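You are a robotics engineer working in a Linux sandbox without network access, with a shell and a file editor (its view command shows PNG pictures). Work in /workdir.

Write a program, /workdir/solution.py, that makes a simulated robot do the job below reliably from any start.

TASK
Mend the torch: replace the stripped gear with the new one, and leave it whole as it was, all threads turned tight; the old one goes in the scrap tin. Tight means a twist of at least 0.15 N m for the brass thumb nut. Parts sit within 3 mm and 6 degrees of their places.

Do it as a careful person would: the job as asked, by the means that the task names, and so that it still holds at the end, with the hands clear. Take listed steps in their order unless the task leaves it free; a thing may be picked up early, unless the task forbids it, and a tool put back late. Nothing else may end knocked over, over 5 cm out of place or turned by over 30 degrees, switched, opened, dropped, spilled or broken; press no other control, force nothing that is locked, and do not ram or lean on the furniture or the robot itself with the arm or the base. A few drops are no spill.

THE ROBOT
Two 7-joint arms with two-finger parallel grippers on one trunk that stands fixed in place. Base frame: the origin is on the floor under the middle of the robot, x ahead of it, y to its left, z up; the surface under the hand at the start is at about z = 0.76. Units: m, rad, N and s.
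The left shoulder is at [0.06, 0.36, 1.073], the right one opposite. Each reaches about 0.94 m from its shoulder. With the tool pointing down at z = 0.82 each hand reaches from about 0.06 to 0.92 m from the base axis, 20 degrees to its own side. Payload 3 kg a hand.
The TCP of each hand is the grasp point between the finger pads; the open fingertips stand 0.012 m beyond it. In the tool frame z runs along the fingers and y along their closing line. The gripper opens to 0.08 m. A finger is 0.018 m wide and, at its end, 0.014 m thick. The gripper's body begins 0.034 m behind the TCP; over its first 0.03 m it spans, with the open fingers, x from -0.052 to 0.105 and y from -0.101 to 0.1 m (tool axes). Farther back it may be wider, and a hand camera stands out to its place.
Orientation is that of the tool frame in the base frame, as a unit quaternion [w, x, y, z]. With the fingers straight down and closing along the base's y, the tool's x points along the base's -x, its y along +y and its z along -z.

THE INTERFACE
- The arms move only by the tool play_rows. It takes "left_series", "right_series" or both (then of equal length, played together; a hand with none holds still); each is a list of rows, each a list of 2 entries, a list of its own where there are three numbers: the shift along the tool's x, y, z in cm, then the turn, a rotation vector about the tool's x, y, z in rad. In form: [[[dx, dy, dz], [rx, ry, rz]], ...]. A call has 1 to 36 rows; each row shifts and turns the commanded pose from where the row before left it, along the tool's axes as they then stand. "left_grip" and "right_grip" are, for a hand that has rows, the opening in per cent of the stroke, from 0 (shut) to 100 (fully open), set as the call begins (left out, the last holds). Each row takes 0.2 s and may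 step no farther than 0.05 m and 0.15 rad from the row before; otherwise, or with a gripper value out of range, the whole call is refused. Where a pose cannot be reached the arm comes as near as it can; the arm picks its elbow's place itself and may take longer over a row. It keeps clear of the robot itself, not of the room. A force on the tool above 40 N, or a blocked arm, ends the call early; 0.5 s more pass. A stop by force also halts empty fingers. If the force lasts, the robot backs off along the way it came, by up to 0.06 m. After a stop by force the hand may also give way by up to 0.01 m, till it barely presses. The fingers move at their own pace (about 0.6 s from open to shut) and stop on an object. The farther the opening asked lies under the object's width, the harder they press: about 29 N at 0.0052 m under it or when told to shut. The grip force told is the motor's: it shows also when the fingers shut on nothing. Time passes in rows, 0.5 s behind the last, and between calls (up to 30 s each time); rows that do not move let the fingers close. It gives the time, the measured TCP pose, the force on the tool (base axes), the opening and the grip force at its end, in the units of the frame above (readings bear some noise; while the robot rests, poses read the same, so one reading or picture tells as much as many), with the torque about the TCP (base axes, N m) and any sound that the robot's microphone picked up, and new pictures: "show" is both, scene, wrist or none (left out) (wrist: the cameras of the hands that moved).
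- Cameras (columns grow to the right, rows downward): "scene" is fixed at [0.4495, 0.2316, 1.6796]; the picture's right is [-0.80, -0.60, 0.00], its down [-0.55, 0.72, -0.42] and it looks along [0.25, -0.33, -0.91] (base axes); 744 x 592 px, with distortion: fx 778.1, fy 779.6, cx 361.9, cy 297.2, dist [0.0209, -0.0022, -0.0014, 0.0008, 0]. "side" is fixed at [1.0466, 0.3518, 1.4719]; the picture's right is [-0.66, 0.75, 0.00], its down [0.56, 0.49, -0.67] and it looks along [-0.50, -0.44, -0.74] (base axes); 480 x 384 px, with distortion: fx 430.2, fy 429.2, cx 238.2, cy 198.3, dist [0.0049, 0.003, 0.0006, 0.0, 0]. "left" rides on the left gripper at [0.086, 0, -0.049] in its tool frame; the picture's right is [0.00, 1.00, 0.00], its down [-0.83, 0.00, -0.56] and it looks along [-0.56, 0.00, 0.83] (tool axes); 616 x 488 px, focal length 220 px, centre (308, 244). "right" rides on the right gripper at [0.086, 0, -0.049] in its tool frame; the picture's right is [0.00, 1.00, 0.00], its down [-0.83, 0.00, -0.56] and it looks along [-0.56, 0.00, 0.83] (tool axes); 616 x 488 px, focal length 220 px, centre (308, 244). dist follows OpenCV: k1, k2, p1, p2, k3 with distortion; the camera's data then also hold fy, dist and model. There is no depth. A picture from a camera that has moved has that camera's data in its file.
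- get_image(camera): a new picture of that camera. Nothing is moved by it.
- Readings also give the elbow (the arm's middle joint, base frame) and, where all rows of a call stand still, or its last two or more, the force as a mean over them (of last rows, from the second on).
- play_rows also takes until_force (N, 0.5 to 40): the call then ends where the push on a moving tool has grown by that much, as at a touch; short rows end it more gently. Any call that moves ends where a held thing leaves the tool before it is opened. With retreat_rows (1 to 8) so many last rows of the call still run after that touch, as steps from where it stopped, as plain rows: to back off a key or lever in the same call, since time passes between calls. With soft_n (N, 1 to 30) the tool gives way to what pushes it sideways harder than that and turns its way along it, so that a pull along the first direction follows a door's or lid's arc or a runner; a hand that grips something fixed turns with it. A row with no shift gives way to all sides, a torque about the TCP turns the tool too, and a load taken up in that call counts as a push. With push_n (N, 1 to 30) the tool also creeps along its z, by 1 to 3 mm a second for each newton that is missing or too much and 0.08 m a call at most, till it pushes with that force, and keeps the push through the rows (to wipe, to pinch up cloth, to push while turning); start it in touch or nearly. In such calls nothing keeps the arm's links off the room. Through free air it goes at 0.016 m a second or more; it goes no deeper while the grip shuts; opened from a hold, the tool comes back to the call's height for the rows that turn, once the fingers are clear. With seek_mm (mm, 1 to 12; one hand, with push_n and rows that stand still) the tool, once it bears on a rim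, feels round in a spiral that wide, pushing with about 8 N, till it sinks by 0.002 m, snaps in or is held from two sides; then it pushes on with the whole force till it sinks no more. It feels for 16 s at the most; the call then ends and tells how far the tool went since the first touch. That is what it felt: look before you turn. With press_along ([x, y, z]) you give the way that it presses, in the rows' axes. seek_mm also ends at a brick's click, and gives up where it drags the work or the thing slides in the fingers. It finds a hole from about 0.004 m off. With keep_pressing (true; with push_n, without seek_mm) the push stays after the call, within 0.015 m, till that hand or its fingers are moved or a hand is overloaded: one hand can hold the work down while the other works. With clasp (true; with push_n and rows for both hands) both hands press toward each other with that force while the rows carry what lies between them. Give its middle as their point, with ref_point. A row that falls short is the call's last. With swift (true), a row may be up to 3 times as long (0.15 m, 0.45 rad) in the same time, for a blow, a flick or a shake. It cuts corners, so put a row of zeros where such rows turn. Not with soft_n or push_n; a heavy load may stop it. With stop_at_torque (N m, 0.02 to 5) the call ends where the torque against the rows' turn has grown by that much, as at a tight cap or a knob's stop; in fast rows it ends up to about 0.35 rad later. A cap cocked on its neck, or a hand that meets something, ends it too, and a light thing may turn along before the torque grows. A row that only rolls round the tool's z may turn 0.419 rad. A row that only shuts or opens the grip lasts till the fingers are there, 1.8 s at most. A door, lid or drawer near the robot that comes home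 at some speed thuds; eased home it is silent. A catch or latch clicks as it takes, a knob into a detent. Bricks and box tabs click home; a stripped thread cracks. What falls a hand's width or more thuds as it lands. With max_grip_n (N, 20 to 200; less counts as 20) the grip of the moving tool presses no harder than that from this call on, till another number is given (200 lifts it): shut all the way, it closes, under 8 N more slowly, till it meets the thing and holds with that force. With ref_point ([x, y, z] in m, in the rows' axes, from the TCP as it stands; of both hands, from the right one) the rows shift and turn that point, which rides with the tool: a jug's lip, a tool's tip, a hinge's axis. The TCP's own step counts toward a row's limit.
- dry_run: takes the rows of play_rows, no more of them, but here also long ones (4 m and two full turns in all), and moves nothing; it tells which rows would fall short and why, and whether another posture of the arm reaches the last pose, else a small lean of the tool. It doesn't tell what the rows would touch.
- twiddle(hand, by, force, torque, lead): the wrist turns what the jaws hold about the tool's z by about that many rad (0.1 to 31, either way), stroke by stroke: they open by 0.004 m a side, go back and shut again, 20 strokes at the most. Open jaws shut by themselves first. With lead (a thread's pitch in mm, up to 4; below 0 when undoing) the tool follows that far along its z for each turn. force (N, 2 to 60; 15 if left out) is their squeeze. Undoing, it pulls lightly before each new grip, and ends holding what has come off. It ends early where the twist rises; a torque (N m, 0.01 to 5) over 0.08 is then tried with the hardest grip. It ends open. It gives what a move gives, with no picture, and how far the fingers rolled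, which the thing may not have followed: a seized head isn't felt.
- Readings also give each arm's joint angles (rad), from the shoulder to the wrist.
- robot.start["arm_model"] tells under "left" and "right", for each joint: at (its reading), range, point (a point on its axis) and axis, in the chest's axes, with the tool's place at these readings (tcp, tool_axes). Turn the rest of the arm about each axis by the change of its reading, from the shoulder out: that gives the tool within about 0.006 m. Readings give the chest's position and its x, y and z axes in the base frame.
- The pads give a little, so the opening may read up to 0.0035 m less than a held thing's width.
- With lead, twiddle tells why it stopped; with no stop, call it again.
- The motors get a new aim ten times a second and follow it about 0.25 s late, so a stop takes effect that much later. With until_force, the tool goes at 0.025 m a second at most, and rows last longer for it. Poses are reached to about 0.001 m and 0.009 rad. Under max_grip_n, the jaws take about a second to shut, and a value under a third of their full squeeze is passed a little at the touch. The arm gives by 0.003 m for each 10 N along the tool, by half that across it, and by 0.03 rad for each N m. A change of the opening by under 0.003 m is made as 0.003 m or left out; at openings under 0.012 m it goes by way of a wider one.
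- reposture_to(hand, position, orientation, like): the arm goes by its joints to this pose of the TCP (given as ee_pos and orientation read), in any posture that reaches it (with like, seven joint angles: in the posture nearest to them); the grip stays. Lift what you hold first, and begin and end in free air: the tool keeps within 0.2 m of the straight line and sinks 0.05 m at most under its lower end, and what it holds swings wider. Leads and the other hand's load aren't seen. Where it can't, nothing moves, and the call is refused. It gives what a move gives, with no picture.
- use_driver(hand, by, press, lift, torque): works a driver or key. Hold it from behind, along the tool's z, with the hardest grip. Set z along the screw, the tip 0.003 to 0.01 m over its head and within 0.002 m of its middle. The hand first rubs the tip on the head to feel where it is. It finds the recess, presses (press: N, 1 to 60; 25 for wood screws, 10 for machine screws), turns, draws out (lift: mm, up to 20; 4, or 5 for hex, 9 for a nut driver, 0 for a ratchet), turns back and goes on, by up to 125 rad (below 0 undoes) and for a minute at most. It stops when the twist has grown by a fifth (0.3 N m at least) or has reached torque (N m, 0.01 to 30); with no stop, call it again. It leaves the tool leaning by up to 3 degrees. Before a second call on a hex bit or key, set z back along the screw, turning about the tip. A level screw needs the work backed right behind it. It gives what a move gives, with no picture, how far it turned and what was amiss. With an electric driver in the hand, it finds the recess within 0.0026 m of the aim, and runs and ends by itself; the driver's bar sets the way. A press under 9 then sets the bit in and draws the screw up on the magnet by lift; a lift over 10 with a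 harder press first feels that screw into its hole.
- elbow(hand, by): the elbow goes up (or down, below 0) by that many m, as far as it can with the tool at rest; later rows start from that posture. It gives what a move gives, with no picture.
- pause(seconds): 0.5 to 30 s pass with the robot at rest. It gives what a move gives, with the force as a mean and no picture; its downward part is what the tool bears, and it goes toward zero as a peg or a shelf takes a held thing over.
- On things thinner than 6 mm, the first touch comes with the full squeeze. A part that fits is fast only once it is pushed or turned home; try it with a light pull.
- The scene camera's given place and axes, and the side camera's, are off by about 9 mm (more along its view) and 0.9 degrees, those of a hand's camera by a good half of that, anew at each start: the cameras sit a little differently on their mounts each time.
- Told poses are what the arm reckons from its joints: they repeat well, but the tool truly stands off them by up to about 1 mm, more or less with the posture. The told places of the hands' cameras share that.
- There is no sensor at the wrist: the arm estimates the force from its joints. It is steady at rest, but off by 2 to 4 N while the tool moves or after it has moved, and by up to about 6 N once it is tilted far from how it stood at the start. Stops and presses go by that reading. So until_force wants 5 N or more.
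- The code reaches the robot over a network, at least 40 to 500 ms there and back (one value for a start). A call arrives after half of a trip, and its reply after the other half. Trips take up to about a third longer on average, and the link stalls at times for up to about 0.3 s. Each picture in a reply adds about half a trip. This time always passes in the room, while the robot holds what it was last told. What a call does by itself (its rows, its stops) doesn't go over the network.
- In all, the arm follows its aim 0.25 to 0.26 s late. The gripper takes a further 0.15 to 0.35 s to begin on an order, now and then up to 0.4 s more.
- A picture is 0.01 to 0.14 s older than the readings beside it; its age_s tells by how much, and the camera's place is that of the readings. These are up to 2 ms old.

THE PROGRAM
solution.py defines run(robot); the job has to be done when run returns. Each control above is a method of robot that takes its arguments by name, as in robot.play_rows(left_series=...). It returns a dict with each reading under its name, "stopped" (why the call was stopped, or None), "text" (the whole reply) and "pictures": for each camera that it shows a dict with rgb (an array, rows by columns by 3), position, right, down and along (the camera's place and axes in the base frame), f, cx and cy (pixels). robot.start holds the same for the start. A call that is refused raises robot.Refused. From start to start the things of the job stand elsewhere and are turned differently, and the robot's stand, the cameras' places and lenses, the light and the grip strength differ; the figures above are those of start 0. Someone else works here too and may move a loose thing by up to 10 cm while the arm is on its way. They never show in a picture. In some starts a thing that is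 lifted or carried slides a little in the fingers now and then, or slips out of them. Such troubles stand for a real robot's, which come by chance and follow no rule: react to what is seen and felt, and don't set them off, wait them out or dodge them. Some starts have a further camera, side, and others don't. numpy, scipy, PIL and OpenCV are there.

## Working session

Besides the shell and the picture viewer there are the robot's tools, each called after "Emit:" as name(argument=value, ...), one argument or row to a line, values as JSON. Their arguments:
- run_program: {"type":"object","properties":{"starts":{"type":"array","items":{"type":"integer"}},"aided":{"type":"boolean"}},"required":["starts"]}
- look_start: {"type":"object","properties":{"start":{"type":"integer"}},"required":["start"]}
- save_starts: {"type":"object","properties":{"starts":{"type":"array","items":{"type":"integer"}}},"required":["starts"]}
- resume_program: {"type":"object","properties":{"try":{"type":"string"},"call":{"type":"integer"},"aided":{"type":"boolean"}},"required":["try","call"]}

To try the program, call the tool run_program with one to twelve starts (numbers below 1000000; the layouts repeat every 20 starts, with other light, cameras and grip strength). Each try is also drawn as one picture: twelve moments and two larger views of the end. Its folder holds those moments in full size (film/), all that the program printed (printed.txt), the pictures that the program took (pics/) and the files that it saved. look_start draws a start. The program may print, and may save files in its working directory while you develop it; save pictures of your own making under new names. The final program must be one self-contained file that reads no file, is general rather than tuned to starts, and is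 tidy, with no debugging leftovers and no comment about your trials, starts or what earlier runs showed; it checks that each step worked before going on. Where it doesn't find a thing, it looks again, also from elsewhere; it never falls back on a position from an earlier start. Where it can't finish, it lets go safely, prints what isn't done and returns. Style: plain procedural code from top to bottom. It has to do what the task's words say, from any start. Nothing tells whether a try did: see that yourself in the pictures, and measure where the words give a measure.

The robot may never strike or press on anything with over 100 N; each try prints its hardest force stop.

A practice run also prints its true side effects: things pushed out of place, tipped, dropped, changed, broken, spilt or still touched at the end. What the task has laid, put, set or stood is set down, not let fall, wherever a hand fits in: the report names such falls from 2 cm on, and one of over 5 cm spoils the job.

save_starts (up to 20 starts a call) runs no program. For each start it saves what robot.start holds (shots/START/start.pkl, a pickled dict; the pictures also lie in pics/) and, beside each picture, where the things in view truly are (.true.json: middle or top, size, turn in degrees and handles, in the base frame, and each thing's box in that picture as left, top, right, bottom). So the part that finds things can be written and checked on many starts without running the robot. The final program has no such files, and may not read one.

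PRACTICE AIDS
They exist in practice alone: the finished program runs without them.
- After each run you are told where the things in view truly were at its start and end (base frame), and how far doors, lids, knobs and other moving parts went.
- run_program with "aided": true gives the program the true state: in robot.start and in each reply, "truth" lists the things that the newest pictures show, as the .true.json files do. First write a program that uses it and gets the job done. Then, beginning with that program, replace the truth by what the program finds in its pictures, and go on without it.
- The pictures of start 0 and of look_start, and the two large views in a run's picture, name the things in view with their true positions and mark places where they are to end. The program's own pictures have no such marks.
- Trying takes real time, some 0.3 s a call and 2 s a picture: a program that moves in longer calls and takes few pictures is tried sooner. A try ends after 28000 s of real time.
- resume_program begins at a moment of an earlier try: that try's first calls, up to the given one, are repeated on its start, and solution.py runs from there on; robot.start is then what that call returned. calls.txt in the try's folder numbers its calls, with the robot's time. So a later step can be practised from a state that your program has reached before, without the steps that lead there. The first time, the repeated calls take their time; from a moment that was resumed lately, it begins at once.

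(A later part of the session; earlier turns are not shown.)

```bash
cd /workdir; cat src/a_geom.py src/b_model.py
```

```text
"""Replaces the stripped gear of the torch.

Every thing is modelled as a few boxes and cylinders, whose edges are fitted to the pictures of the hands' cameras.
The left hand works at the torch; the right hand helps where the left one does not reach.
"""
from collections import Counter
from contextlib import suppress
from itertools import product

import cv2
import numpy as np
from scipy.spatial.transform import Rotation

MM = 0.001
TABLE = 0.76
inv = np.linalg.inv


# ---------------------------------------------------------------- poses and solids

def frame(x=0.0, y=0.0, z=0.0, yaw=0.0):
    c, s = np.cos(yaw), np.sin(yaw)
    return np.array([[c, -s, 0, x], [s, c, 0, y], [0, 0, 1, z], [0, 0, 0, 1.0]])


def twist(shift=(0, 0, 0), turn=(0, 0, 0)):
    pose = frame(*shift)
    pose[:3, :3] = Rotation.from_rotvec(turn).as_matrix()
    return pose


NOWHERE = frame(z=-10)
# The ways in which a nut or the bridge can come to rest, as its pose against the place on which it lies.
UPRIGHT = frame()
ON_RIM = twist((-0.009, 0, 0.012), (0, np.pi / 2, 0))
UPTURNED = frame(z=0.015, yaw=-np.pi / 2) @ twist(turn=(np.pi, 0, 0))


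def untwist(pose):
    return np.r_[pose[:3, 3], Rotation.from_matrix(pose[:3, :3]).as_rotvec()]


def carry(pose, points):
    return np.asarray(points) @ pose[:3, :3].T + pose[:3, 3]


def yaw_of(pose):
    return np.arctan2(pose[1, 0], pose[0, 0])


def level(pose, height=TABLE):
    return frame(*pose[:2, 3], height, yaw_of(pose))


def posture(pose):
    return UPRIGHT if pose[2, 2] > 0.4 else ON_RIM if pose[2, 2] > -0.4 else UPTURNED


def footing(pose):
    return pose @ inv(posture(pose))


def lies_flat(pose):
    return footing(pose)[2, 2] > 0.99 and footing(pose)[2, 3] < TABLE + 0.005


def settled(pose):
    return level(footing(pose)) @ posture(pose) if lies_flat(pose) else pose


def raised(pose, height):
    return frame(z=height) @ pose


def distance(one, other):
    return np.linalg.norm(one[:3, 3] - other[:3, 3])


def wrap(angle):
    return (angle + np.pi) % (2 * np.pi) - np.pi


def unit(vectors):
    return vectors / (np.linalg.norm(vectors, axis=-1, keepdims=True) + 1e-12)


def box(colour, x0, x1, y0, y1, z0, z1, is_round=False):
    """A solid is (colour, is_round, map from the unit cube or cylinder). Measures are in mm."""
    low, high = np.array([x0, y0, z0]) * MM, np.array([x1, y1, z1]) * MM
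    return colour, is_round, frame(*(low + high) / 2) @ np.diag([*(high - low) / 2, 1])


def rod(colour, x, y, radius, z0, z1):
    return box(colour, x - radius, x + radius, y - radius, y + radius, z0, z1, True)


def barrel(colour, x0, x1, y, z, radius):
    return placed(twist(turn=(0, np.pi / 2, 0)), [rod(colour, -z, y, radius, x0, x1)])[0]


def placed(pose, solids):
    return [(colour, is_round, pose @ shape) for colour, is_round, shape in solids]


def cast(solids, eye, rays):
    """For each ray, the index of the first solid that it meets (-1: none) and how far along that is."""
    first, depth = np.full(len(rays), -1), np.full(len(rays), np.inf)
    with np.errstate(all="ignore"):
        for index, (_, is_round, shape) in enumerate(solids):
            back = inv(shape)
            start, way = carry(back, eye), back[:3, :3] @ rays.T
            one, other = (-1 - start[:, None]) / way, (1 - start[:, None]) / way
            near, far = np.minimum(one, other), np.maximum(one, other)
            if is_round:
                square = way[0] ** 2 + way[1] ** 2
                middle = -(start[:2] @ way[:2]) / square
                half = np.sqrt(middle ** 2 - (start[:2] @ start[:2] - 1) / square)
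                near[0], far[0] = middle - half, middle + half
            near, far = near.max(0), far.min(0)
            hit = (near < far) & (near > 0) & (near < depth)
            first[hit], depth[hit] = index, near[hit]
    return first, depth


def outline(solid, eye, spacing):
    """Points and directions along a solid's edges, and along its two horizons if it is round."""
    _, is_round, shape = solid
    size = 2 * np.linalg.norm(shape[:3, :3], axis=0)
    points, ways = [], []

    def line(through, axis):
        count = int(min(size[axis] / spacing, 40) + 0.5)
        along = np.eye(3)[axis]
        points.append(through + np.outer((2 * np.arange(count) + 1 - count) / max(count, 1), along))
        ways.append(np.tile(along, (count, 1)))

    if is_round:
        angle = np.linspace(0, 2 * np.pi, int(np.pi * size[0] / spacing) + 3, endpoint=False)
        for z in (1, -1)[:1 + int(size[2] > 0.3 * MM)]:
            points.append(np.c_[np.cos(angle), np.sin(angle), 0 * angle + z])
            ways.append(np.c_[-np.sin(angle), np.cos(angle), 0 * angle])
        x, y, _ = carry(inv(shape), eye)
        for side in (-1, 1):
            horizon = np.arctan2(y, x) + side * np.arccos(1 / max(np.hypot(x, y), 1))
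            line([np.cos(horizon), np.sin(horizon), 0], 2)
    else:
        for axis in range(3):
            for corner in ((0, 1, 1), (0, 1, -1), (0, -1, 1), (0, -1, -1)):
                line(np.roll(corner, axis), axis)
    return carry(shape, np.vstack(points)), unit(np.vstack(ways) @ shape[:3, :3].T)


# ---------------------------------------------------------------- what the things look like

COLOURS = {
    "wood": (140, 76, 42), "floor": (125, 110, 92), "paper": (205, 195, 182), "black": (20, 14, 12),
    "grey": (50, 43, 40), "yellow": (202, 148, 28), "red": (170, 27, 16), "tin": (135, 20, 14),
    "steel": (112, 100, 92), "white": (202, 192, 182), "green": (32, 72, 28), "blue": (31, 60, 130),
    "brass": (189, 136, 46), "knurl": (111, 60, 6), "orange": (215, 104, 30), "rust": (75, 14, 3),
    "brown": (115, 66, 33), "umber": (34, 11, 4), "shade": (100, 14, 10),
}
STUDS = (-59.5, 79.5)
AXLE, PIN, DOWELS, KNOB = 26.5, -9.5, -23.5, 34.1
TOOTH = 0.0022


def gear_solids(face, teeth):
    return [rod(teeth, 0, 0, 19.4, 0, 6.7), rod(face, 0, 0, 19.4, 6.7, 6.8), rod(teeth, 0, 0, 7.2, 6.7, 17.8),
            rod(face, 0, 0, 7.2, 17.8, 17.9), rod("black", 0, 0, 2.1, 17.9, 18)]


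def nut_solids(face, rim):
    return [rod("black", 0, 0, 3.7, 0, 0.1), rod(face, 0, 0, 7, 0.1, 0.2), rod(rim, 0, 0, 7, 0.2, 3.9),
            rod(face, 0, 0, 12.6, 3.9, 4), rod(rim, 0, 0, 12.6, 4, 13.8), rod(face, 0, 0, 12.6, 13.8, 13.9),
            rod("black", 0, 0, 3.1, 13.9, 14)]


NUTS = ("head nut", "tail nut")
# Whichever side of a nut faces up is the bright one.
NUT, STANDING_NUT = nut_solids("brass", "knurl"), nut_solids("knurl", "brass")
SOLIDS = {
    "body": [box("black", -94, 92, -35.5, 35.5, 0.5, 10.8), box("yellow", -101, -93.8, -33.3, 33.3, 1, 53),
             barrel("yellow", -110.3, -101, 0, 31, 25.5), barrel("yellow", -135.2, -110.3, 0, 31, 30),
             barrel("black", -145.6, -135.2, 0, 31, 30.2), box("red", -126.1, -115.1, -6.6, 6.6, 58, 63.5),
             box("green", -85.7, -47.7, -28, -13.8, 10, 13.9), barrel("green", -83.3, -45.3, 21.4, 17, 6.8),
             rod("white", -37.5, 0, 8.7, 12, 30), rod("black", -37.5, 0, 2, 30, 30.1),
             rod("steel", PIN, 0, 2, 12, 22.7), rod("black", AXLE, 0, 7, 10, 20), rod("steel", AXLE, 0, 2, 20, 29),
             *[rod("black", x, 0, 5.3, 10, 47.6) for x in STUDS], *[rod("steel", x, 0, 3, 47.6, 63.1) for x in STUDS],
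             *[rod("black", DOWELS, y, 3.9, 10, 30.6) for y in (-25.8, 25.8)],
             *[rod("steel", DOWELS, y, 2.5, 30.6, 36.4) for y in (-25.8, 25.8)]],
    "cover": [box("yellow", -92.4, 92.4, -36, 36, 0, 38.8), box("yellow", -17, 17, -7, 7, 38.8, 51.4),
              rod("yellow", AXLE, 0, 9.3, 38.8, 52.6), *[rod("black", x, 0, 4, 38.8, 38.9) for x in STUDS]],
    "crank": [rod("grey", 0, 0, 9.6, 52.6, 70.9), box("grey", 0, 39.9, -4.6, 4.6, 62, 69.7),
              rod("red", KNOB, 0, 6.6, 69.7, 84.8)],
    "bridge": [box("blue", -19, 19, -31.9, 31.9, 0, 2.4), box("blue", -10.7, 10.7, -5, 5, 2.4, 15),
               *[rod("black", 0, y, 3, 2.4, 2.5) for y in (-25.8, 25.8)]],
    "head nut": NUT,
    "tail nut": NUT,
    "new gear": gear_solids("orange", "rust"),
    "old gear": gear_solids("brown", "umber"),
    "tin": [box("shade", -41, 41, -24.5, 24.5, 2.5, 4), box("shade", -32, 32, -33.5, 33.5, 2.5, 4),
            *[box("tin", x - 1, x + 1, -24.5, 24.5, 2.5, 21) for x in (-41, 41)],
            *[box("tin", -32, 32, y - 1, y + 1, 2.5, 21) for y in (-33.5, 33.5)],
            *[rod("tin", x, y, 10, 2.5, 21) for x in (-32, 32) for y in (-24.5, 24.5)]],
    "leaflet": placed(twist(turn=(0, 0.295, 0)), [box("paper", 0, 3, -210, 210, 0, 303)]),
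    "table": [box("wood", 0, 900, -1500, 0, -25, 0)],
}

# Edges of a finger in the tool frame, y counted from its pad: two ends (mm), sign of the step in brightness, points.
FINGER_EDGES = [
    (7.19, 8.81, 10.94, 6.10, -0.46, 11.60, 1, 8),
    (8.80, 9.29, 6.32, 8.87, 9.38, -6.29, -1, 14),
    (8.47, 7.92, -5.87, -9.90, 7.89, -5.89, -1, 10),
    (-8.73, 7.80, -5.44, -9.30, -0.21, -5.02, -1, 8),
    (-8.87, -0.05, -1.69, -6.93, 0.31, 2.67, -1, 6),
    (8.55, 14.27, 13.21, 9.04, 14.38, -0.48, 0, 12),
    (8.63, 12.62, -0.61, 10.55, 22.94, -18.97, 0, 20),
    (10.67, 25.08, -21.48, 11.01, 24.92, -31.88, 0, 12),
    (-8.84, 7.75, -5.72, -10.13, 15.78, -19.31, 0, 16),
    (-9.98, 11.56, -22.91, -10.33, 11.57, -27.99, 0, 6),
]
```

```bash
cd /workdir; cat src/d_find.py src/e_plan.py
```

```text
# ---------------------------------------------------------------- calibration and search

def finger_edges(opening):
    """Points on the edges of both fingers in the tool frame, with the direction and colour step of each."""
    points, ways, steps = [], [], []
    for *ends, sign, count in FINGER_EDGES:
        start, end = np.reshape(ends, (2, 3)) * MM + [0, opening / 2, 0]
        for side in (-1, 1):
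            points.append(np.linspace(start, end, count + 2)[1:-1] * [1, side, 1])
            ways.append(np.tile(unit(end - start) * [1, side, 1], (count, 1)))
            steps.append(np.tile(np.array([90.0, 20, 12]) * -side * sign, (count, 1)))
    return np.vstack(points), np.vstack(ways), np.vstack(steps)


def likely_lenses(views):
    """Of many places where the camera might sit on the hand, those that put the fingers on the strongest edges."""
    shifts = (np.array(list(np.ndindex(25, 25, 17))) - [12, 12, 8]) * [0.0015, 0.0015, 0.003] @ LENS[:3, :3].T
    score = 0
    for view in views:
        points, ways, steps = finger_edges(view["opening"])
        spots, aside = pixels(LENS, points - shifts[:, None]), 2.5 * across(LENS, points, ways)[1]
        brightness = cv2.GaussianBlur(view["image"][..., 0], (0, 0), 1.2)
        change = sample(brightness, spots + aside) - sample(brightness, spots - aside)
        score += np.clip(np.where(steps[:, 0], change * np.sign(steps[:, 0]), abs(change) / 2), -40, 40).sum(1)
    return [frame(*shifts[index]) @ LENS for index in np.argsort(-score)[:12]]


def calibrate(hand, views):
    """Finds how the camera really sits on the hand from where the fingers show. Gives the share of edges found."""
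    def settle(lens):
        for reach in (5, 3, 3, 2, 2):
            sightings = []
            for view in views:
                points, ways, steps = finger_edges(view["opening"])
                spots, normals = across(lens, points, ways)
                offsets, clarity = find_edges(view["image"], spots, normals, steps, reach)
                sightings.append((np.eye(4), points, spots + normals * offsets[:, None], normals, clarity))
            seen, share = adjust(inv(lens), inv(LENS), [0.01] * 3 + [0.012] * 3, sightings, reach / 4)
            lens = inv(seen)
        return lens, share

    mount[hand], share = max(map(settle, likely_lenses(views)), key=lambda result: result[1])
    return share


CELL = 0.004
GRID = np.stack(np.meshgrid(np.arange(0.4, 1.15, CELL), np.arange(-0.7, 0.8, CELL), indexing="ij"), axis=-1)


def from_above(views, height, hidden_by):
    """A picture of the plane at a height over the table, made up of the nearest views, and which cells it shows."""
    points = np.dstack([GRID, np.full(GRID.shape[:2], TABLE + height)])
    picture, nearest = np.zeros(points.shape, np.float32), np.full(GRID.shape[:2], 0.6)
    for view in views:
        camera = camera_of(view)
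        spots, rays = pixels(camera, points), points - camera[:3, 3]
        length = np.linalg.norm(rays, axis=2)
        seen = (abs(spots - CENTRE) < CENTRE).all(2) & (length < nearest)
        seen[seen] = cast(scenery(view, hidden_by)[0], camera[:3, 3], rays[seen])[1] > 1
        picture[seen] = sample(cv2.GaussianBlur(view["rgb"], (0, 0), 1), spots)[seen]
        nearest[seen] = length[seen]
    return picture, nearest < 0.6


def border(before, after):
    """The longest straight border from one kind of cell to the other down the rows: its row at each column."""
    before, after = (cv2.erode(np.uint8(kind), np.ones((3, 1))) > 0 for kind in (before, after))
    rows, columns = np.nonzero(before[:-6] & after[6:])
    best, line = 40, None
    for slope in np.linspace(-0.3, 0.3, 121):
        offset = rows - slope * columns + 200
        votes = np.convolve(np.bincount(np.int32(offset + 0.5), minlength=3), np.ones(3), "same")
        if votes.max() > best:
            on_line = abs(offset - votes.argmax()) < 3
            best, line = votes.max(), np.polyfit(columns[on_line], rows[on_line] + 3, 1)
    return None if line is None else np.polyval(line, np.arange(before.shape[1]))


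def find_furniture(views):
    """Finds the table's near left corner and the leaflet that stands behind the work."""
    picture, seen = from_above(views, 0, {})
    brightness = picture.sum(2) + 1
    redness, yellowness = np.moveaxis(-np.diff(picture, axis=2), 2, 0) / brightness
    wood = seen & (redness > 0.14) & (yellowness < 0.24)
    pale = seen & (redness < 0.125) & (yellowness < 0.14) & (brightness > 150)
    (x0, y0), ys = GRID[0, 0], GRID[0, :, 1]
    front, end, foot = border(pale, wood), border(wood.T, pale.T), border(wood, pale)
    if front is not None:
        left = ys[-1] if end is None else y0 + CELL * end[int(np.clip(front.mean() + 20, 0, len(end) - 1))]
        where["table"] = frame(x0 + CELL * np.interp(left, ys, front), left, TABLE, np.arctan(front[0] - front[1]))
    if foot is not None:
        seeds = [frame(x0 + CELL * row, y, TABLE, np.arctan(foot[0] - foot[1])) for row, y in zip(foot[::12], ys[::12])]
        fits = [fit(views, ["leaflet"], seed, [0.01, 0.05, MM, MM, 0.02, 0.03], (16, 8, 4)) for seed in seeds]
        pose, share = max(fits, key=lambda result: result[1])
        if share > 0.5:
            where["leaflet"] = pose


# How to search for a thing: the colour, height and width of its main patch, and how many turns of 30 degrees to try.
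LOOKS = {"body": ("yellow", 0.04, 0.06, 12), "cover": ("yellow", 0.035, 0.06, 12), "tin": ("tin", 0.012, 0.06, 6),
         "bridge": ("blue", 0.004, 0.035, 6), "new gear": ("orange", 0.007, 0.034, 0),
         "old gear": ("umber", 0.006, 0.04, 0), "head nut": ("yellow", 0.014, 0.024, 0),
         "tail nut": ("yellow", 0.014, 0.024, 0)}

fallen = set()


def resting(name, guess):
    """How far a thing on the table may be from a fair guess, in shift and turn."""
    if posture(guess) is ON_RIM:
        return [0.0001, 0.03, 0.03, 0.5, 0.002, 0.001]
    if LOOKS[name][3]:
        return [0.03, 0.03, 0.0015, 0.006, 0.006, 0.5]
    return [0.03, 0.03, 0.0001 if posture(guess) is UPRIGHT else 0.001, 0.002, 0.002, 0.001]


def ways_up(name, pose):
    """A thing's pose and, for a nut or the fallen bridge, the other poses in which it could lie there."""
    if name in NUTS:
        lies = [UPRIGHT, UPTURNED] + [frame(yaw=turn) @ ON_RIM for turn in TURNS[::4]]
    elif name == "bridge" and name in fallen:
        lies = [frame(yaw=turn) @ lie for turn in (0, np.pi / 2) for lie in (UPTURNED, UPRIGHT)]
    else:
        return [pose]
    return [footing(pose) @ lie for lie in lies]


def is_vacant(pose, others):
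    """Whether a thing can be at a pose, which it can't where another one already is."""
    core = footing(pose) @ box(None, -3, 3, -3, 3, 6.5, 7.5)[2]
    return all(gap(core[None], place @ SHAPES[name]) > 0 for name, place in others.items())


def in_sight(view, name, pose, others):
    """The part of a thing that would show in a view, neither cut off nor hidden by the hand or by other things."""
    camera = camera_of(view)
    eye = camera[:3, 3]
    points = np.vstack([outline(solid, eye, 0.01)[0] for solid in placed(pose, SOLIDS[name])])
    clear = cast(scenery(view, others)[0], eye, points - eye)[1] > 1
    return np.mean(clear & (abs(pixels(camera, points) - CENTRE) < CENTRE).all(1))


def patch_contrast(tint, seen, width):
    """For each cell, how much a patch of that width stands out from what lies around it."""
    middle, around = (cv2.blur(tint * seen, (size, size)) / (cv2.blur(np.float32(seen), (size, size)) + 0.1)
                      for size in (int(width / CELL), int(3 * width / CELL)))
    return middle - around


def rim_contrast(tint, seen, width):
    """For each cell, how clearly a disc of that width stands out on all sides, which a shadow doesn't."""
    tint, total = np.where(seen, tint, np.nan), 0
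    for turn in TURNS:
        way = np.array([np.cos(turn), np.sin(turn)])
        inner, outer = (np.roll(tint, np.int32(np.round(way * (width / 2 / CELL + off))), (0, 1))
                        for off in (-0.7, 1.2))
        total += np.nan_to_num(np.tanh((inner - outer) / 15))
    return total


def search(views, names):
    """Looks on the table for things that move as one, round their last place if they have been seen before.
    Gives the first one's pose and the share found."""
    colour, height, width, turns = LOOKS[names[0]]
    others = {name: pose for name, pose in where.items() if name not in (*names, "table")}
    picture, seen = from_above(views, height, others)
    x, y, _ = np.moveaxis(carry(inv(where["table"]), np.dstack([GRID, 0 * seen])), 2, 0)
    seen &= (x > 0.004) & (x < 0.36) & (y < -0.004)
    tint = picture @ OPPONENT.T @ unit(OPPONENT @ np.subtract(COLOURS[colour], COLOURS["wood"]))
    contrast = (patch_contrast if turns else rim_contrast)(tint, seen, width) * seen
    last = where.get(names[0], NOWHERE)
    if last[2, 3] > 0:
        contrast *= np.linalg.norm(GRID - last[:2, 3], axis=2) < 0.16
    best = np.eye(4), 0.0
    for _ in range(8 if turns else 100):
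        if contrast.max() < 2 or best[1] > 0.85:
            break
        spot = GRID[np.unravel_index(contrast.argmax(), contrast.shape)]
        contrast[np.linalg.norm(GRID - spot, axis=2) < (width if turns else 0.007)] = 0
        seed = frame(*spot, TABLE, yaw_of(footing(last)))
        view = max(views, key=lambda view: in_sight(view, names[0], seed, others) / distance(camera_of(view), seed))
        for guess in [seed @ frame(yaw=turn * np.pi / 6) for turn in range(turns)] or ways_up(names[0], seed):
            slack = resting(names[0], guess)
            pose, _ = fit([view], names, guess, slack, (20, 12, 6) if turns else (6, 4))
            pose, share = fit([view], names, level(footing(pose)) @ posture(pose), slack, (4, 2))
            share *= min(in_sight(view, names[0], pose, others) / 0.6, 1) * is_vacant(pose, others)
            best = max(best, (pose, share), key=lambda result: result[1])
    return best


# ---------------------------------------------------------------- room and reach

DOWN = np.diag([-1.0, 1, -1, 1])
SIDE = {"left": 1, "right": -1}
AMPLE, SCANT, HOVER = 0.01, 0.003, 0.05
SHAPES = {name: np.array([solid[2] for solid in solids]) for name, solids in SOLIDS.items()}
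PALM = [box(None, -52, 35, -102, 102, -130, -34), box(None, 30, 106, -30, 30, -110, -34),
        box(None, -58, 58, -58, 58, -330, -130)]
SHUT_HAND, HAND, WIDE_HAND = (np.array([solid[2] for solid in finger_solids(opening) + PALM])
                              for opening in (0, 0.032, 0.052))

# Where each part sits in the torch.
SEATS = {"body": frame(), "old gear": frame(PIN * MM, 0, 0.012), "new gear": frame(PIN * MM, 0, 0.012),
         "bridge": frame(DOWELS * MM, 0, 0.031), "cover": frame(0, 0, 0.012), "crank": frame(AXLE * MM, 0, 0.012),
         "head nut": frame(STUDS[0] * MM, 0, 0.051), "tail nut": frame(STUDS[1] * MM, 0, 0.051)}
ROUND = NUTS + ("old gear", "new gear")

# How each part is gripped, in mm: the TCP's x and z in the part, the opening to come with, the opening once shut.
GRIPS = {"head nut": (0, 17.5, 32, 23.5), "tail nut": (0, 17.5, 32, 23.5), "old gear": (0, 22, 24, 12.3),
         "new gear": (0, 22, 24, 12.3), "bridge": (0, 21, 19, 10.5), "cover": (-4, 54.5, 28, 13.5),
         "crank": (0, 69, 32, 19.2)}
# When the bridge lies upside down, it is gripped across its plate instead.
PLATE_GRIP = (0, 19, 52, 37.5)
LEANS = np.arange(-7, 4) / 10
TURNS = np.arange(24) * np.pi / 12
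SWING = 1.65

torch = [name for name in SEATS if name != "new gear"]


def with_riders(name):
    return ["cover", "crank"] if name == "cover" else [name]


def group(name):
    """The things that now move as one with the named thing, the leading one first."""
    return list(torch) if name in torch else with_riders(name)


def seat_of(name):
    return where["body"] @ SEATS.get(name, frame(x=10))


def in_tin(name):
    return name == "old gear" and distance(where[name], where["tin"]) < 0.03


def detach(names):
    torch[:] = [name for name in torch if name not in names]


def relocate(names, pose):
    change = pose @ inv(where[names[0]])
    for name in names:
        where[name] = change @ where[name]


def bulk(names):
    return np.concatenate([where[name] @ SHAPES[name] for name in names])


def obstacles(ignored=()):
    names = [name for name in where if name not in (*ignored, "table")]
    return bulk(names) if names else NOWHERE[None]


def gap(ones, others):
    """A lower bound on the distance between two sets of boxes; below 0 where they may overlap."""
    def apart(ones, others):
        half = np.linalg.norm(ones[:, :3, :3], axis=1)
        local = abs(inv(ones)[:, None, :3] @ others[None])
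        return ((local[..., 3] - 1 - local[..., :3].sum(3)) * half[:, None]).max(2)

    return np.maximum(apart(ones, others), apart(others, ones).T).min()


def shoulder(hand):
    return np.array([0.06, 0.36 * SIDE[hand], 1.073])


def middle_heading(hand, pose):
    x, y, _ = pose[:3, 3] - shoulder(hand)
    return np.arctan2(y, x) - 0.8 * SIDE[hand]


def heading(hand, pose):
    """The hand's yaw, counted on from the middle of its wrist's range."""
    middle = middle_heading(hand, pose)
    return middle + wrap(yaw_of(pose @ DOWN) - middle)


def spare_reach(hand, pose):
    wrist, axis = carry(pose, [0, 0, -0.2104]) - shoulder(hand), pose[:3, 2]
    wrist -= 0.088 * unit(wrist - (wrist @ axis) * axis)
    return min(0.714 - np.linalg.norm(wrist), 0.1 * (2.85 - abs(heading(hand, pose) - middle_heading(hand, pose))))


def room(hand, pose, blocks, shape=HAND):
    """How far a pose of the hand is from touching something or from being out of reach."""
    spare, heights = spare_reach(hand, pose), (pose @ HAND)[-3:, 2]
    over_table = min(heights[:, 3] - abs(heights[:, :3]).sum(1)) - TABLE
    return spare if spare < -0.02 else min(spare, over_table, gap(pose @ shape, blocks))


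def grip_sizes(name, pose):
    return MM * np.array(PLATE_GRIP if name == "bridge" and posture(pose) is UPTURNED else GRIPS[name])


def opening_for(name):
    return grip_sizes(name, where[name])[2]


def width_of(name):
    return grip_sizes(name, where[name])[3]


def grip_on(name, pose, turn=0.0, lean=0.0):
    """The hand's pose for gripping a part that stands at pose."""
    x, z = grip_sizes(name, pose)[:2]
    tips = footing(pose) @ frame(x, 0, z - 0.012 + 0.006 * abs(lean), turn)
    if tips[2, 2] > 0.99:
        tips = level(tips, tips[2, 3])
    return tips @ twist(turn=(0, -lean, 0)) @ frame(z=0.012) @ DOWN


def best_grip(hand, name, pose, lean=0.0, either_way=False, ignored=()):
    """The room that the best grip on a loose part at pose leaves, and the hand's turn against the part for it."""
    blocks = obstacles([*with_riders(name), *ignored])
    turns = TURNS if name in ROUND and posture(pose) is not ON_RIM else TURNS[::12] if either_way else TURNS[:1]
    shape = WIDE_HAND if grip_sizes(name, pose)[2] > 0.04 else HAND

    def merit(turn):
        grip = grip_on(name, pose, turn, lean)
        spare = min(room(hand, grip, blocks, shape), room(hand, raised(grip, HOVER), blocks), 2 * AMPLE)
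        return spare - 0.0002 * abs(heading(hand, grip) + 0.8 * SIDE[hand]), turn

    return max(map(merit, turns))


def on_table(shapes):
    """How far the boxes stay from the table's front edge and left end, and before the line of the leaflet's foot."""
    local = inv(where["table"]) @ shapes
    low, high = (local[:, :2, 3] + side * abs(local[:, :2, :3]).sum(2) for side in (-1, 1))
    depth = (inv(where["table"]) @ where["leaflet"])[0, 3] if "leaflet" in where else 0.25
    return min(low[:, 0].min(), -high[:, 1].max(), depth + 0.01 - high[:, 0].max())


def work_poses(body):
    """Poses that the left hand has to take at a torch that lies at body."""
    poses = [grip_on(name, body @ SEATS[name]) for name in ("new gear", "bridge", "cover")]
    poses += [grip_on("crank", body @ SEATS["crank"], turn) for turn in np.linspace(0, SWING, 5)]
    return poses + [grip_on(nut, body @ SEATS[nut], yaw - yaw_of(body)) for nut in NUTS for yaw in (-1.1, 0, 1.1)]


def displacement(place):
    """How far the torch lies from a place, measured at its nuts."""
    return max(distance(level(place) @ SEATS[nut], level(where["body"]) @ SEATS[nut]) for nut in NUTS)


def best_torch_place():
    """The nearest place for the torch that gives the left hand room and reach for the work."""
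    blocks = obstacles(torch + ["new gear"])

    def merit(place):
        shapes = place @ SHAPES["body"]
        rooms = np.minimum([room("left", pose, blocks) for pose in work_poses(place)], 0.02)
        worst = min(rooms[:8].min(), rooms[9::3].min(), gap(shapes, blocks), on_table(shapes) + 0.025)
        away = displacement(place)
        return worst + 0.3 * (rooms.mean() + rooms.min()) - 0.06 * away - 0.002 * (away > MM)

    shifts = [(x, y) for x, y in product(np.arange(-6, 7) * 0.009, repeat=2) if np.hypot(x, y) < 0.056]
    places = [frame(*shift) @ where["body"] @ frame(yaw=turn) for shift in shifts for turn in (-0.2, 0, 0.2)]
    return max(places, key=merit)


def shortfall(spare):
    """The detour that it is worth to get ample room instead."""
    return 6000 * (AMPLE - spare) ** 2


def free_spot(hand, name, near, turn=0.0, lean=0.0, kept_free=()):
    """A place on the table where a hand with this grip can set a part down and the left hand take it upright.
    Gives the room there and the part's pose."""
    blocks = obstacles(with_riders(name))
    taken = np.concatenate([blocks, *kept_free])
    shapes = inv(footing(where[name])) @ bulk(with_riders(name))
    spots = carry(where["table"], list(product(np.arange(0.03, 0.28, 0.015), np.arange(-0.03, -0.9, -0.02), [0])))

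    def detour(spot):
        stretch = np.linalg.norm((spot - shoulder("left"))[:2])
        inset = carry(inv(where["table"]), spot)[0]
        return np.linalg.norm(spot[:2] - near[:2, 3]) + 0.7 * max(stretch - 0.7, 0) + 1.5 * max(0.07 - inset, 0)

    checks = [lambda pose: min(spare_reach(hand, grip_on(name, pose, turn, lean)), on_table(pose @ shapes) - 0.01),
              lambda pose: gap(pose @ shapes, taken) - 0.005,
              lambda pose: room(hand, grip_on(name, pose, turn, lean), blocks),
              lambda pose: AMPLE if (hand, turn, lean) == ("left", 0, 0) else best_grip("left", name, pose)[0]]
    least, best = np.inf, None
    for spot in sorted(spots, key=detour):
        for yaw in TURNS[::2]:
            pose, spare = frame(*spot, yaw), AMPLE
            cost = detour(spot) + 0.02 * abs(wrap(yaw - yaw_of(where[name])))
            for check in checks:
                if cost + shortfall(spare) < least:
                    spare = min(spare, check(pose))
            if cost + shortfall(spare) < least:
                least, best = cost + shortfall(spare), (spare, pose)
    return best


def best_touch(name):
    """The best way to set the shut fingertips on top of a loose part, as (room, hand, the hand's pose)."""
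    shapes, blocks = bulk([name]), obstacles([name])
    top = (shapes[:, 2, 3] + abs(shapes[:, 2, :3]).sum(1)).max()
    base = frame(*where[name][:2, 3], top + 0.012 - grip_sizes(name, UPRIGHT)[1])
    ways = []
    for hand, lean, turn in product(SIDE, LEANS, TURNS):
        touch = grip_on(name, base, turn, lean)
        spare = min(room(hand, pose, blocks, SHUT_HAND) for pose in (touch, raised(touch, HOVER)))
        ways.append((min(spare, AMPLE) - 0.01 * abs(lean) - 0.001 * (hand == "right"), hand, touch))
    return max(ways, key=lambda way: way[0])


def best_drag(hand, name, touch):
    """The shift of a touched part over the table that leaves most room to grip it, as (room, shift)."""
    shapes, blocks = bulk([name]), obstacles([name])

    def spares(shift):
        moved = shift @ shapes
        return np.array([gap(moved, blocks), on_table(moved) - 0.02, room(hand, shift @ touch, blocks, SHUT_HAND)])

    least = np.minimum(spares(UPRIGHT), 0.002) - 0.001
    best = -np.inf, UPRIGHT
    for way in TURNS:
        for length in np.arange(1, 9) * 0.015:
            shift = frame(length * np.cos(way), length * np.sin(way))
            if (spares(shift) < least).any():
                break
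            spare = max(best_grip(hand, name, shift @ where[name], lean, True)[0] for lean in LEANS[1::3])
            best = max(best, (min(spare, 0.005) - 0.02 * length, shift), key=lambda drag: drag[0])
    return best
```

```bash
cd /workdir; cat src/f_move.py src/g_handle.py
```

```text
# ---------------------------------------------------------------- moving and looking

STILL = [[0, 0, 0], [0, 0, 0]]
# Ways round an obstacle: how much higher, how much nearer to the robot, and what parts of the turn are made halfway.
# Where the whole turn is made there, the hand stands upright for it.
DETOURS = sorted(product(np.arange(0, 0.2, 0.012), (0, 0.04, 0.08, 0.16, 0.24), ([0.5], [0], [1], [0, 1])),
                 key=lambda way: way[0] + way[1])
RESTS = {hand: frame(0.45, 0.45 * side, 1.03) @ DOWN for hand, side in SIDE.items()}
EASY_POSTURE = [0, 0.3, 0, 2, 0, 1, 0]
TOO_FAR = "out of reach"

state = {}
tool = {}
held = {"left": {}, "right": {}}
lens_offsets = {"left": [], "right": []}


class Stuck(Exception):
    pass


def set_tool(hand, pose):
    tool[hand] = pose
    where.update({name: pose @ offset for name, offset in held[hand].items()})


def note(reply):
    state["reply"] = reply
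    for hand in SIDE:
        w, x, y, z = reply[hand + "_orientation"]
        set_tool(hand, twist(reply[hand + "_ee_pos"], Rotation.from_quat([x, y, z, w]).as_rotvec()))


def width(hand):
    return state["reply"][hand + "_grip_width"]


def play(hand, rows, opening=None, **options):
    """Plays rows for one hand and tells why they ended early, or None."""
    if opening is not None:
        options[hand + "_grip"] = opening / 0.08 * 100
    for first in range(0, len(rows), 36):
        reply = state["robot"].play_rows(**{hand + "_series": rows[first:first + 36]}, **options)
        note(reply)
        if reply["stopped"] or TOO_FAR in reply["text"]:
            return reply["stopped"] or TOO_FAR
    return None


def set_fingers(hand, opening, **options):
    play(hand, [STILL], opening, **options)


def look(hand):
    play(hand, [STILL], show="wrist")
    picture = state["reply"]["pictures"][hand]
    axes = np.transpose([picture[axis] for axis in ("right", "down", "along")])
    camera = twist(picture["position"], Rotation.from_matrix(axes).as_rotvec())
    lens_offsets[hand].append(untwist(inv(tool[hand] @ LENS) @ camera))
    set_tool(hand, camera @ inv(LENS @ twist(*np.mean(lens_offsets[hand], axis=0).reshape(2, 3))))
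    return make_view(hand, picture["rgb"], tool[hand], width(hand))


def between(hand, start, end, step):
    """Poses along the straight way from start to end, without start, turning within the wrist's range."""
    start, end = (np.r_[pose[:3, 3], heading(hand, pose), untwist(inv(level(pose @ DOWN)) @ pose @ DOWN)[3:]]
                  for pose in (start, end))
    count = int(max(np.linalg.norm((end - start)[:3]) / step, np.linalg.norm((end - start)[3:]) / 0.13)) + 1
    return [frame(*way[:4]) @ twist(turn=way[4:]) @ DOWN for way in np.linspace(start, end, count + 1)[1:]]


def route(hand, corners, step):
    return corners[:1] + [pose for leg in zip(corners, corners[1:]) for pose in between(hand, *leg, step)]


def move(hand, *targets, step=0.02, **options):
    poses = route(hand, [tool[hand], *targets], step)
    changes = [untwist(inv(one) @ other) for one, other in zip(poses, poses[1:])]
    return play(hand, [[list(change[:3] * 100), list(change[3:])] for change in changes], **options)


def feel(hand, target):
    """Moves slowly until the hand is there, or has touched something twice."""
    if move(hand, target, step=0.004, until_force=7) and distance(tool[hand], target) > 0.004:
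        move(hand, target, step=0.004, until_force=7)


def roll(hand, angle, rate=0.4, rise=0.0, **options):
    """Turns the hand about its own axis, counterclockwise as seen from above, once it has risen or begun to push."""
    count = int(abs(angle) / rate) + 1
    first = [[[0, 0, -100 * rise], [0, 0, 0]]] if rise else [STILL] * 3 * ("push_n" in options)
    return play(hand, first + [[[0, 0, 0], [0, 0, -angle / count]]] * count, **options)


def sweep(hand, target):
    """Goes through free air by the joints, which also unwinds the arm."""
    x, y, z, w = Rotation.from_matrix(target[:3, :3]).as_quat()
    note(state["robot"].reposture_to(hand=hand, position=list(target[:3, 3]), orientation=[w, x, y, z],
                                     like=EASY_POSTURE))


def clear_way(hand, target):
    """The corners of a way up, over and down to target, as low as leaves the hand and its load clear."""
    blocks = obstacles(held[hand])
    moving = np.concatenate([HAND] + [offset @ SHAPES[name] for name, offset in held[hand].items()])
    best = -np.inf, None
    for rise, back, parts in DETOURS:
        top = max(tool[hand][2, 3], target[2, 3]) + rise
        first, last = (raised(pose, top - pose[2, 3]) for pose in (tool[hand], target))
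        straight = np.array(route(hand, [first, last], 0.02))
        middles = straight[np.int32(np.multiply(parts, len(straight) - 1))]
        if len(parts) > 1:
            middles = np.array([level(pose @ DOWN) @ DOWN for pose in middles])
        middles[:, :3, 3] = (first + last)[:3, 3] / 2 - [back, 0, 0]
        way = [first, *middles, last]
        clearance = min(min(gap(pose @ moving, blocks), spare_reach(hand, pose) + 0.012)
                        for pose in route(hand, way, 0.02))
        best = max(best, (clearance - 0.02 * (rise + back), way), key=lambda option: option[0])
        if best[0] > 0.007:
            break
    return best[1] + [target]


def travel(hand, target, **options):
    """Takes a hand to target, by way of its resting place if the arm gets stuck. The other hand makes way first."""
    other = "right" if hand == "left" else "left"
    if target is not RESTS[hand] and distance(tool[other], RESTS[other]) > 0.03:
        travel(other, RESTS[other])
        sweep(other, RESTS[other])
    step = 0.02 if held[hand] else 0.03
    trouble = move(hand, *clear_way(hand, target), step=step, **options)
    if trouble == TOO_FAR and distance(tool[hand], target) > 0.02:
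        move(hand, frame(*0.12 * unit(shoulder(hand)[:2] - tool[hand][:2, 3]), 0.08) @ tool[hand])
        sweep(hand, RESTS[hand])
        trouble = move(hand, *clear_way(hand, target), step=step)
    return trouble


# ---------------------------------------------------------------- finding, taking and setting down

# The share of a thing's edges that must show for it to count as seen: beyond doubt, anywhere, where it was expected.
PLAIN, SURE, FAIR = 0.8, 0.6, 0.42

failed_grips = Counter()


def over_edge(y, ahead):
    """A place high over the table's front edge."""
    edge = carry(where["table"], [0, y - where["table"][1, 3], 0])[0] if "table" in where else 0.5
    return frame(edge + ahead, y, 1.0)


def overlook(hand, y, ahead=0.0, **options):
    pose = over_edge(y, ahead) @ DOWN
    while spare_reach(hand, pose) < 0.015 and distance(pose, frame(*shoulder(hand))) > 0.5:
        pose[:2, 3] += 0.01 * unit(shoulder(hand)[:2] - pose[:2, 3])
    travel(hand, pose, **options)
    return look(hand)


def survey():
    """Calibrates the hands' cameras and finds the table, the leaflet, the torch, the tin and the new gear."""
    where.update({name: NOWHERE @ SEATS[name] for name in torch})
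    find_furniture([overlook("left", 0.3)])
    for ahead, aside in ((0.01, 0), (0.05, 0.06), (-0.04, -0.06)):
        views, calibrated = [], True
        for hand, ys in (("right", (-0.3, -0.16, -0.02)), ("left", (0.06, 0.22, 0.38))):
            views += [overlook(hand, y + aside, ahead, opening=opening) for y, opening in zip(ys, (0.075, 0.05, 0.03))]
            calibrated &= calibrate(hand, views[-3:]) > 0.75
        find_furniture(views)
        missing = ["body", "tin", "new gear"]
        for name in list(missing) if "table" in where else []:
            pose, share = search(views, group(name))
            if share > SURE:
                where.setdefault(name, pose)
                relocate(group(name), pose)
                missing.remove(name)
        if calibrated and not missing and "leaflet" in where:
            return
    if missing or not calibrated:
        raise Stuck("not seen: " + ", ".join(missing or ["the fingers"]))


def search_fallen(hand, names):
    """Looks from two places for a part that may be back in its seat, or lie on other things and aslant, near where
    it was last. Gives its pose and the share found."""
    name, start = names[0], tool[hand]
    views = []
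    for back, rise in ((0, 0.03), (0.07, 0.05)):
        move(hand, frame(-back, 0, rise) @ start)
        views.append(look(hand))
    others = {thing: pose for thing, pose in where.items() if thing not in names}
    ground = [solid for thing, pose in others.items() for solid in placed(pose, SOLIDS[thing])]
    last, seat = level(where[name]), seat_of(name)
    guesses = [seat] if distance(last, level(seat)) < 0.04 else []
    shifts = sorted(product(np.arange(-5, 6) * max(LOOKS[name][2] / 3, 0.01), repeat=2), key=np.linalg.norm)
    for shift, turn in product(shifts[:97], [0]) if name in ROUND else product(shifts[:61], [0, -0.4, 0.4, -0.8, 0.8]):
        above = frame(*shift, 0.1) @ last @ frame(yaw=turn)
        drop = min(cast(ground, above[:3, 3], np.array([[0, 0, -1.0]]))[1][0], 0.1)
        guesses += ways_up(name, raised(above, -drop))
    best = where[name], 0.0
    for guess in guesses:
        slack = np.maximum(resting(name, guess), [0.02, 0.02, 0.02, 0.3, 0.3, 0])
        pose, share = fit(views, [name], guess, slack, (24, 16, 10, 6, 3, 2)[name in ROUND:])
        if guess is not seat:
            share *= min(min(in_sight(view, name, pose, others) for view in views) / 0.5, 1)
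            share *= (0.8 + 0.2 * footing(pose)[2, 2]) * (name == "cover" or is_vacant(pose, others))
        best = max(best, (settled(pose), share), key=lambda result: result[1])
        if best[1] > PLAIN:
            break
    return best


def fit_nearby(view, names, place):
    """Fits things that rest close to a place, whichever way up. Gives the first one's pose and the share found."""
    best = place, 0.0
    for guess, reaches in product(ways_up(names[0], place), ((6, 3, 2), (24, 12, 6, 3, 2))):
        pose, share = fit([view], names, guess, resting(names[0], guess), reaches)
        if share > best[1] and (posture(pose) is posture(place) or abs(pose - guess)[2, 3] < 0.005):
            best = pose, share
    return best


def find(hand, name, dropped=False):
    """Sees where a thing now is, from elsewhere if need be. Tells whether it was where it was thought."""
    names, start = group(name), tool[hand]
    before = settled(where[names[0]])
    if dropped:
        fallen.add(name)
        pose, share = search_fallen(hand, names)
    else:
        view = look(hand)
        pose, share = fit_nearby(view, names, before)
        if share > (FAIR if distance(pose, before) < 0.004 else SURE):
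            relocate(names, pose)
            return distance(pose, before) < 0.012
        pose, share = search_fallen(hand, names) if names[0] in fallen else search([view], names)
    for aside, ahead in ((0, 0.03), (0.1, 0), (-0.1, 0), (0.22, 0), (-0.22, 0), (0, 0.07)):
        if share <= (PLAIN if lies_flat(pose) else SURE):
            sighting = search([overlook(hand, before[1, 3] + aside, ahead)], names)
            pose, share = max((pose, share), sighting, key=lambda result: result[1])
    if share <= (FAIR if names[0] in fallen else SURE):
        raise Stuck(f"the {names[0]} is nowhere to be seen")
    if names[0] == "bridge" and abs(wrap(yaw_of(pose) - yaw_of(before))) > np.pi / 2:
        pose = pose @ frame(yaw=np.pi)
    seat = seat_of(names[0])
    if names[0] not in torch and distance(level(pose), level(seat)) < 0.004:
        torch.extend(names)
        pose = frame(*(seat - pose)[:2, 3]) @ pose if pose[2, 2] > 0.99 else pose
    relocate(names, pose)
    if dropped or distance(pose, before) > 0.006:
        return False
    travel(hand, start)
    return True


def take_stock(hand, view):
    """Finds the loose things again that should show in a view but have been moved. Tells whether there were any."""
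    def is_gone(name):
        pose, names = where[name], group(name)
        others = {thing: place for thing, place in where.items() if thing not in (*names, "table")}
        return (distance(level(pose), level(view["tool"])) < 0.25 and in_sight(view, name, pose, others) > 0.7
                and fit([view], names, pose, resting(name, pose), (6, 3, 2))[1] < FAIR / 2)

    gone = [name for name in LOOKS if name not in (*torch, *held[hand]) and not in_tin(name) and is_gone(name)]
    for name in gone:
        find(hand, name)
    return bool(gone)


def shut_on(hand, name):
    """Shuts the fingers and tells whether they have stopped on the part."""
    set_fingers(hand, 0, max_grip_n=20 if "gear" in name else 36)
    return abs(width(hand) - width_of(name)) < 0.0025


def release(hand, name):
    set_fingers(hand, opening_for(name))
    held[hand] = {}
    move(hand, raised(tool[hand], HOVER), step=0.012)


def grasp(hand, name, turn=0.0, lean=0.0):
    """Comes over a part, looks at it once more and grips it. Tells whether that worked."""
    travel(hand, raised(grip_on(name, where[name], turn, lean), HOVER), opening=opening_for(name))
    lie = posture(where[name])
    if not find(hand, name) or posture(where[name]) is not lie:
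        return False
    grip = grip_on(name, where[name], turn, lean)
    closing = grip[:3, 1]
    move(hand, frame(*0.03 * unit([0, 0, 1] - closing[2] * closing)) @ grip, step=0.008)
    feel(hand, grip)
    if distance(tool[hand], grip) < 0.003 and shut_on(hand, name):
        failed_grips.clear()
        return True
    failed_grips[hand, lean] += 1
    release(hand, name)
    take_stock(hand, look(hand))
    return False


def hold(hand, names):
    held[hand] = {name: inv(tool[hand]) @ where[name] for name in names}


def still_held(hand, view):
    """Sees how the load sits in the fingers. If it has slipped out, finds it again and tells False."""
    names = list(held[hand])
    name = names[0]
    if view["opening"] < 0.6 * width_of(name):
        held[hand] = {}
        set_fingers(hand, opening_for(name))
        find(hand, name, dropped=True)
        return False
    slack = [0.0001, 0.0001, 0.002, 0.002, 0.01, 0.001] if name in ROUND else [0.002, 0.001, 0.002, 0.01, 0.05, 0.02]
    pose, share = fit([view], [name], where[name], slack)
    if share > SURE:
        relocate(names, pose)
        hold(hand, names)
    return True


def lift(hand, name):
    """Lifts the gripped part straight off the table or out of the torch. Tells whether it has come along."""
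    names = with_riders(name)
    height = STATIONS[name][0][0] * MM if name in torch else 0.02
    detach(names)
    hold(hand, names)
    move(hand, raised(tool[hand], height), step=0.005)
    return still_held(hand, look(hand))


def set_down(hand, name, goal):
    """Carries the load to goal and sets it down, unless it slips out or finds the place changed. Tells if it did."""
    goal = goal @ posture(DOWN @ held[hand][name])
    travel(hand, raised(goal @ inv(held[hand][name]), 0.03))
    view = look(hand)
    if not still_held(hand, view) or take_stock(hand, view):
        return False
    feel(hand, raised(goal @ inv(held[hand][name]), -0.002))
    if (where[name] - goal)[2, 3] > 0.006:
        take_stock(hand, overlook(hand, goal[1, 3], 0.05))
        return False
    release(hand, name)
    return True


def lay_aside(hand, name, near, turn=0.0, lean=0.0, kept_free=()):
    """Sets the load down on a free spot of the table. Tells whether it stayed in the fingers till then."""
    for attempt in range(4):
        spare, spot = free_spot(hand, name, near, turn, lean, kept_free)
        if spare < -0.01:
            break
        done = set_down(hand, name, spot)
        if not held[hand]:
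            return done
        if attempt:
            kept_free = [*kept_free, spot @ SHAPES[name]]
    raise Stuck(f"there is no room on the table for the {name}")


def ways_to_grip(name):
    """Ways to grip a loose part as (room, turn, hand, lean), the plainest first and those that have failed last."""
    ways = []
    for hand, lean in product(SIDE, LEANS):
        spare, turn = best_grip(hand, name, where[name], lean, True)
        if failed_grips[hand, lean]:
            spare = min(spare, 0) - 0.004 * failed_grips[hand, lean]
        ways.append((spare, turn, hand, lean))
    return sorted(ways, key=lambda way: 0.005 * abs(way[3]) + 0.001 * (way[2] == "right") - min(way[0], 0.005))


def drag_out(name):
    """Draws a small part out of a tight corner with a fingertip on its top, if that helps. Tells whether it did."""
    cramped = max(way[0] for way in ways_to_grip(name))
    if cramped > -0.003 or name in (*torch, "cover") or posture(where[name]) is ON_RIM:
        return False
    spare, hand, touch = best_touch(name)
    eased, shift = best_drag(hand, name, touch)
    if min(spare, eased) < max(cramped, -0.011):
        return False
    start = where[name]
    travel(hand, raised(touch, HOVER), opening=0, max_grip_n=20)
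    if find(hand, name):
        touch = frame(*(where[name] - start)[:2, 3]) @ touch
        move(hand, raised(touch, 0.02), step=0.008)
        feel(hand, raised(touch, -0.015))
        pressed = raised(tool[hand], -0.0025)
        move(hand, pressed, shift @ pressed, raised(shift @ pressed, HOVER), step=0.005)
        relocate([name], shift @ where[name])
        failed_grips.clear()
        find(hand, name)
    return True


def bring_near(name, near, kept_free=()):
    """Tries to move a loose part, with either hand, to where the left hand can take it upright from the table.
    A nut that stands on its rim is set down with the hand at another lean, so that it comes to lie flat."""
    if drag_out(name):
        return
    standing = posture(where[name]) is ON_RIM
    for least, (spare, turn, hand, lean) in product((SCANT, -0.003, -0.008), ways_to_grip(name)):
        last_lean = lean if not standing else LEANS[0] if lean > -0.2 else LEANS[-1]
        if spare > least - SCANT and free_spot(hand, name, near, turn, last_lean, kept_free)[0] > least:
            break
    else:
        raise Stuck(f"the {name} lies where no hand can get at it")
    if grasp(hand, name, turn, lean) and lift(hand, name):
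        if standing:
            held[hand][name] = inv(grip_on(name, frame(), turn, last_lean))
        lay_aside(hand, name, near, turn, last_lean, kept_free)


def handy(name):
    """Whether the left hand can take a loose part as it lies."""
    pose = where[name]
    return lies_flat(pose) and posture(pose) is not ON_RIM and best_grip("left", name, pose)[0] > SCANT


def turn_over(name):
    """Rights a part that the left hand holds upside down: the right hand takes it by its top and sets it down."""
    near, meeting = where[name], over_edge(0, 0.09)
    travel("left", meeting @ DOWN)
    if not still_held("left", look("left")):
        return
    sweep("left", meeting @ twist(turn=(-np.pi / 2, 0, 0)) @ frame(yaw=np.pi / 4) @ DOWN)
    grip = where[name] @ grip_on(name, frame())
    sweep("right", grip @ frame(z=-0.12))
    move("right", grip @ frame(z=-0.025), opening=0.04)
    feel("right", grip)
    if shut_on("right", name):
        held["left"], held["right"] = {}, {name: inv(grip_on(name, frame()))}
    holder, free = ("left", "right") if held["left"] else ("right", "left")
    set_fingers(free, 0.06)
    move(free, tool[free] @ frame(z=-0.12))
    sweep(free, RESTS[free])
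    sweep(holder, meeting @ DOWN)
    if still_held(holder, look(holder)):
        lay_aside(holder, name, near)


def pick(name):
    """Takes a part into the left hand, upright and the way round in which it goes into the torch."""
    for _ in range(10):
        if name in held["left"]:
            return
        if name not in torch:
            if not handy(name):
                bring_near(name, where[name])
                continue
            turn = best_grip("left", name, where[name])[1]
            where[name] = footing(where[name]) @ frame(yaw=turn) @ posture(where[name])
        if grasp("left", name) and lift("left", name) and posture(where[name]) is UPTURNED:
            turn_over(name)
    raise Stuck(f"the {name} could not be picked up")


def park(name, near, kept_free=()):
    """Takes a part and lays it on the table, out of the way."""
    for _ in range(6):
        pick(name)
        if lay_aside("left", name, near, kept_free=kept_free):
            return
    raise Stuck(f"the {name} keeps slipping out of the fingers")
```

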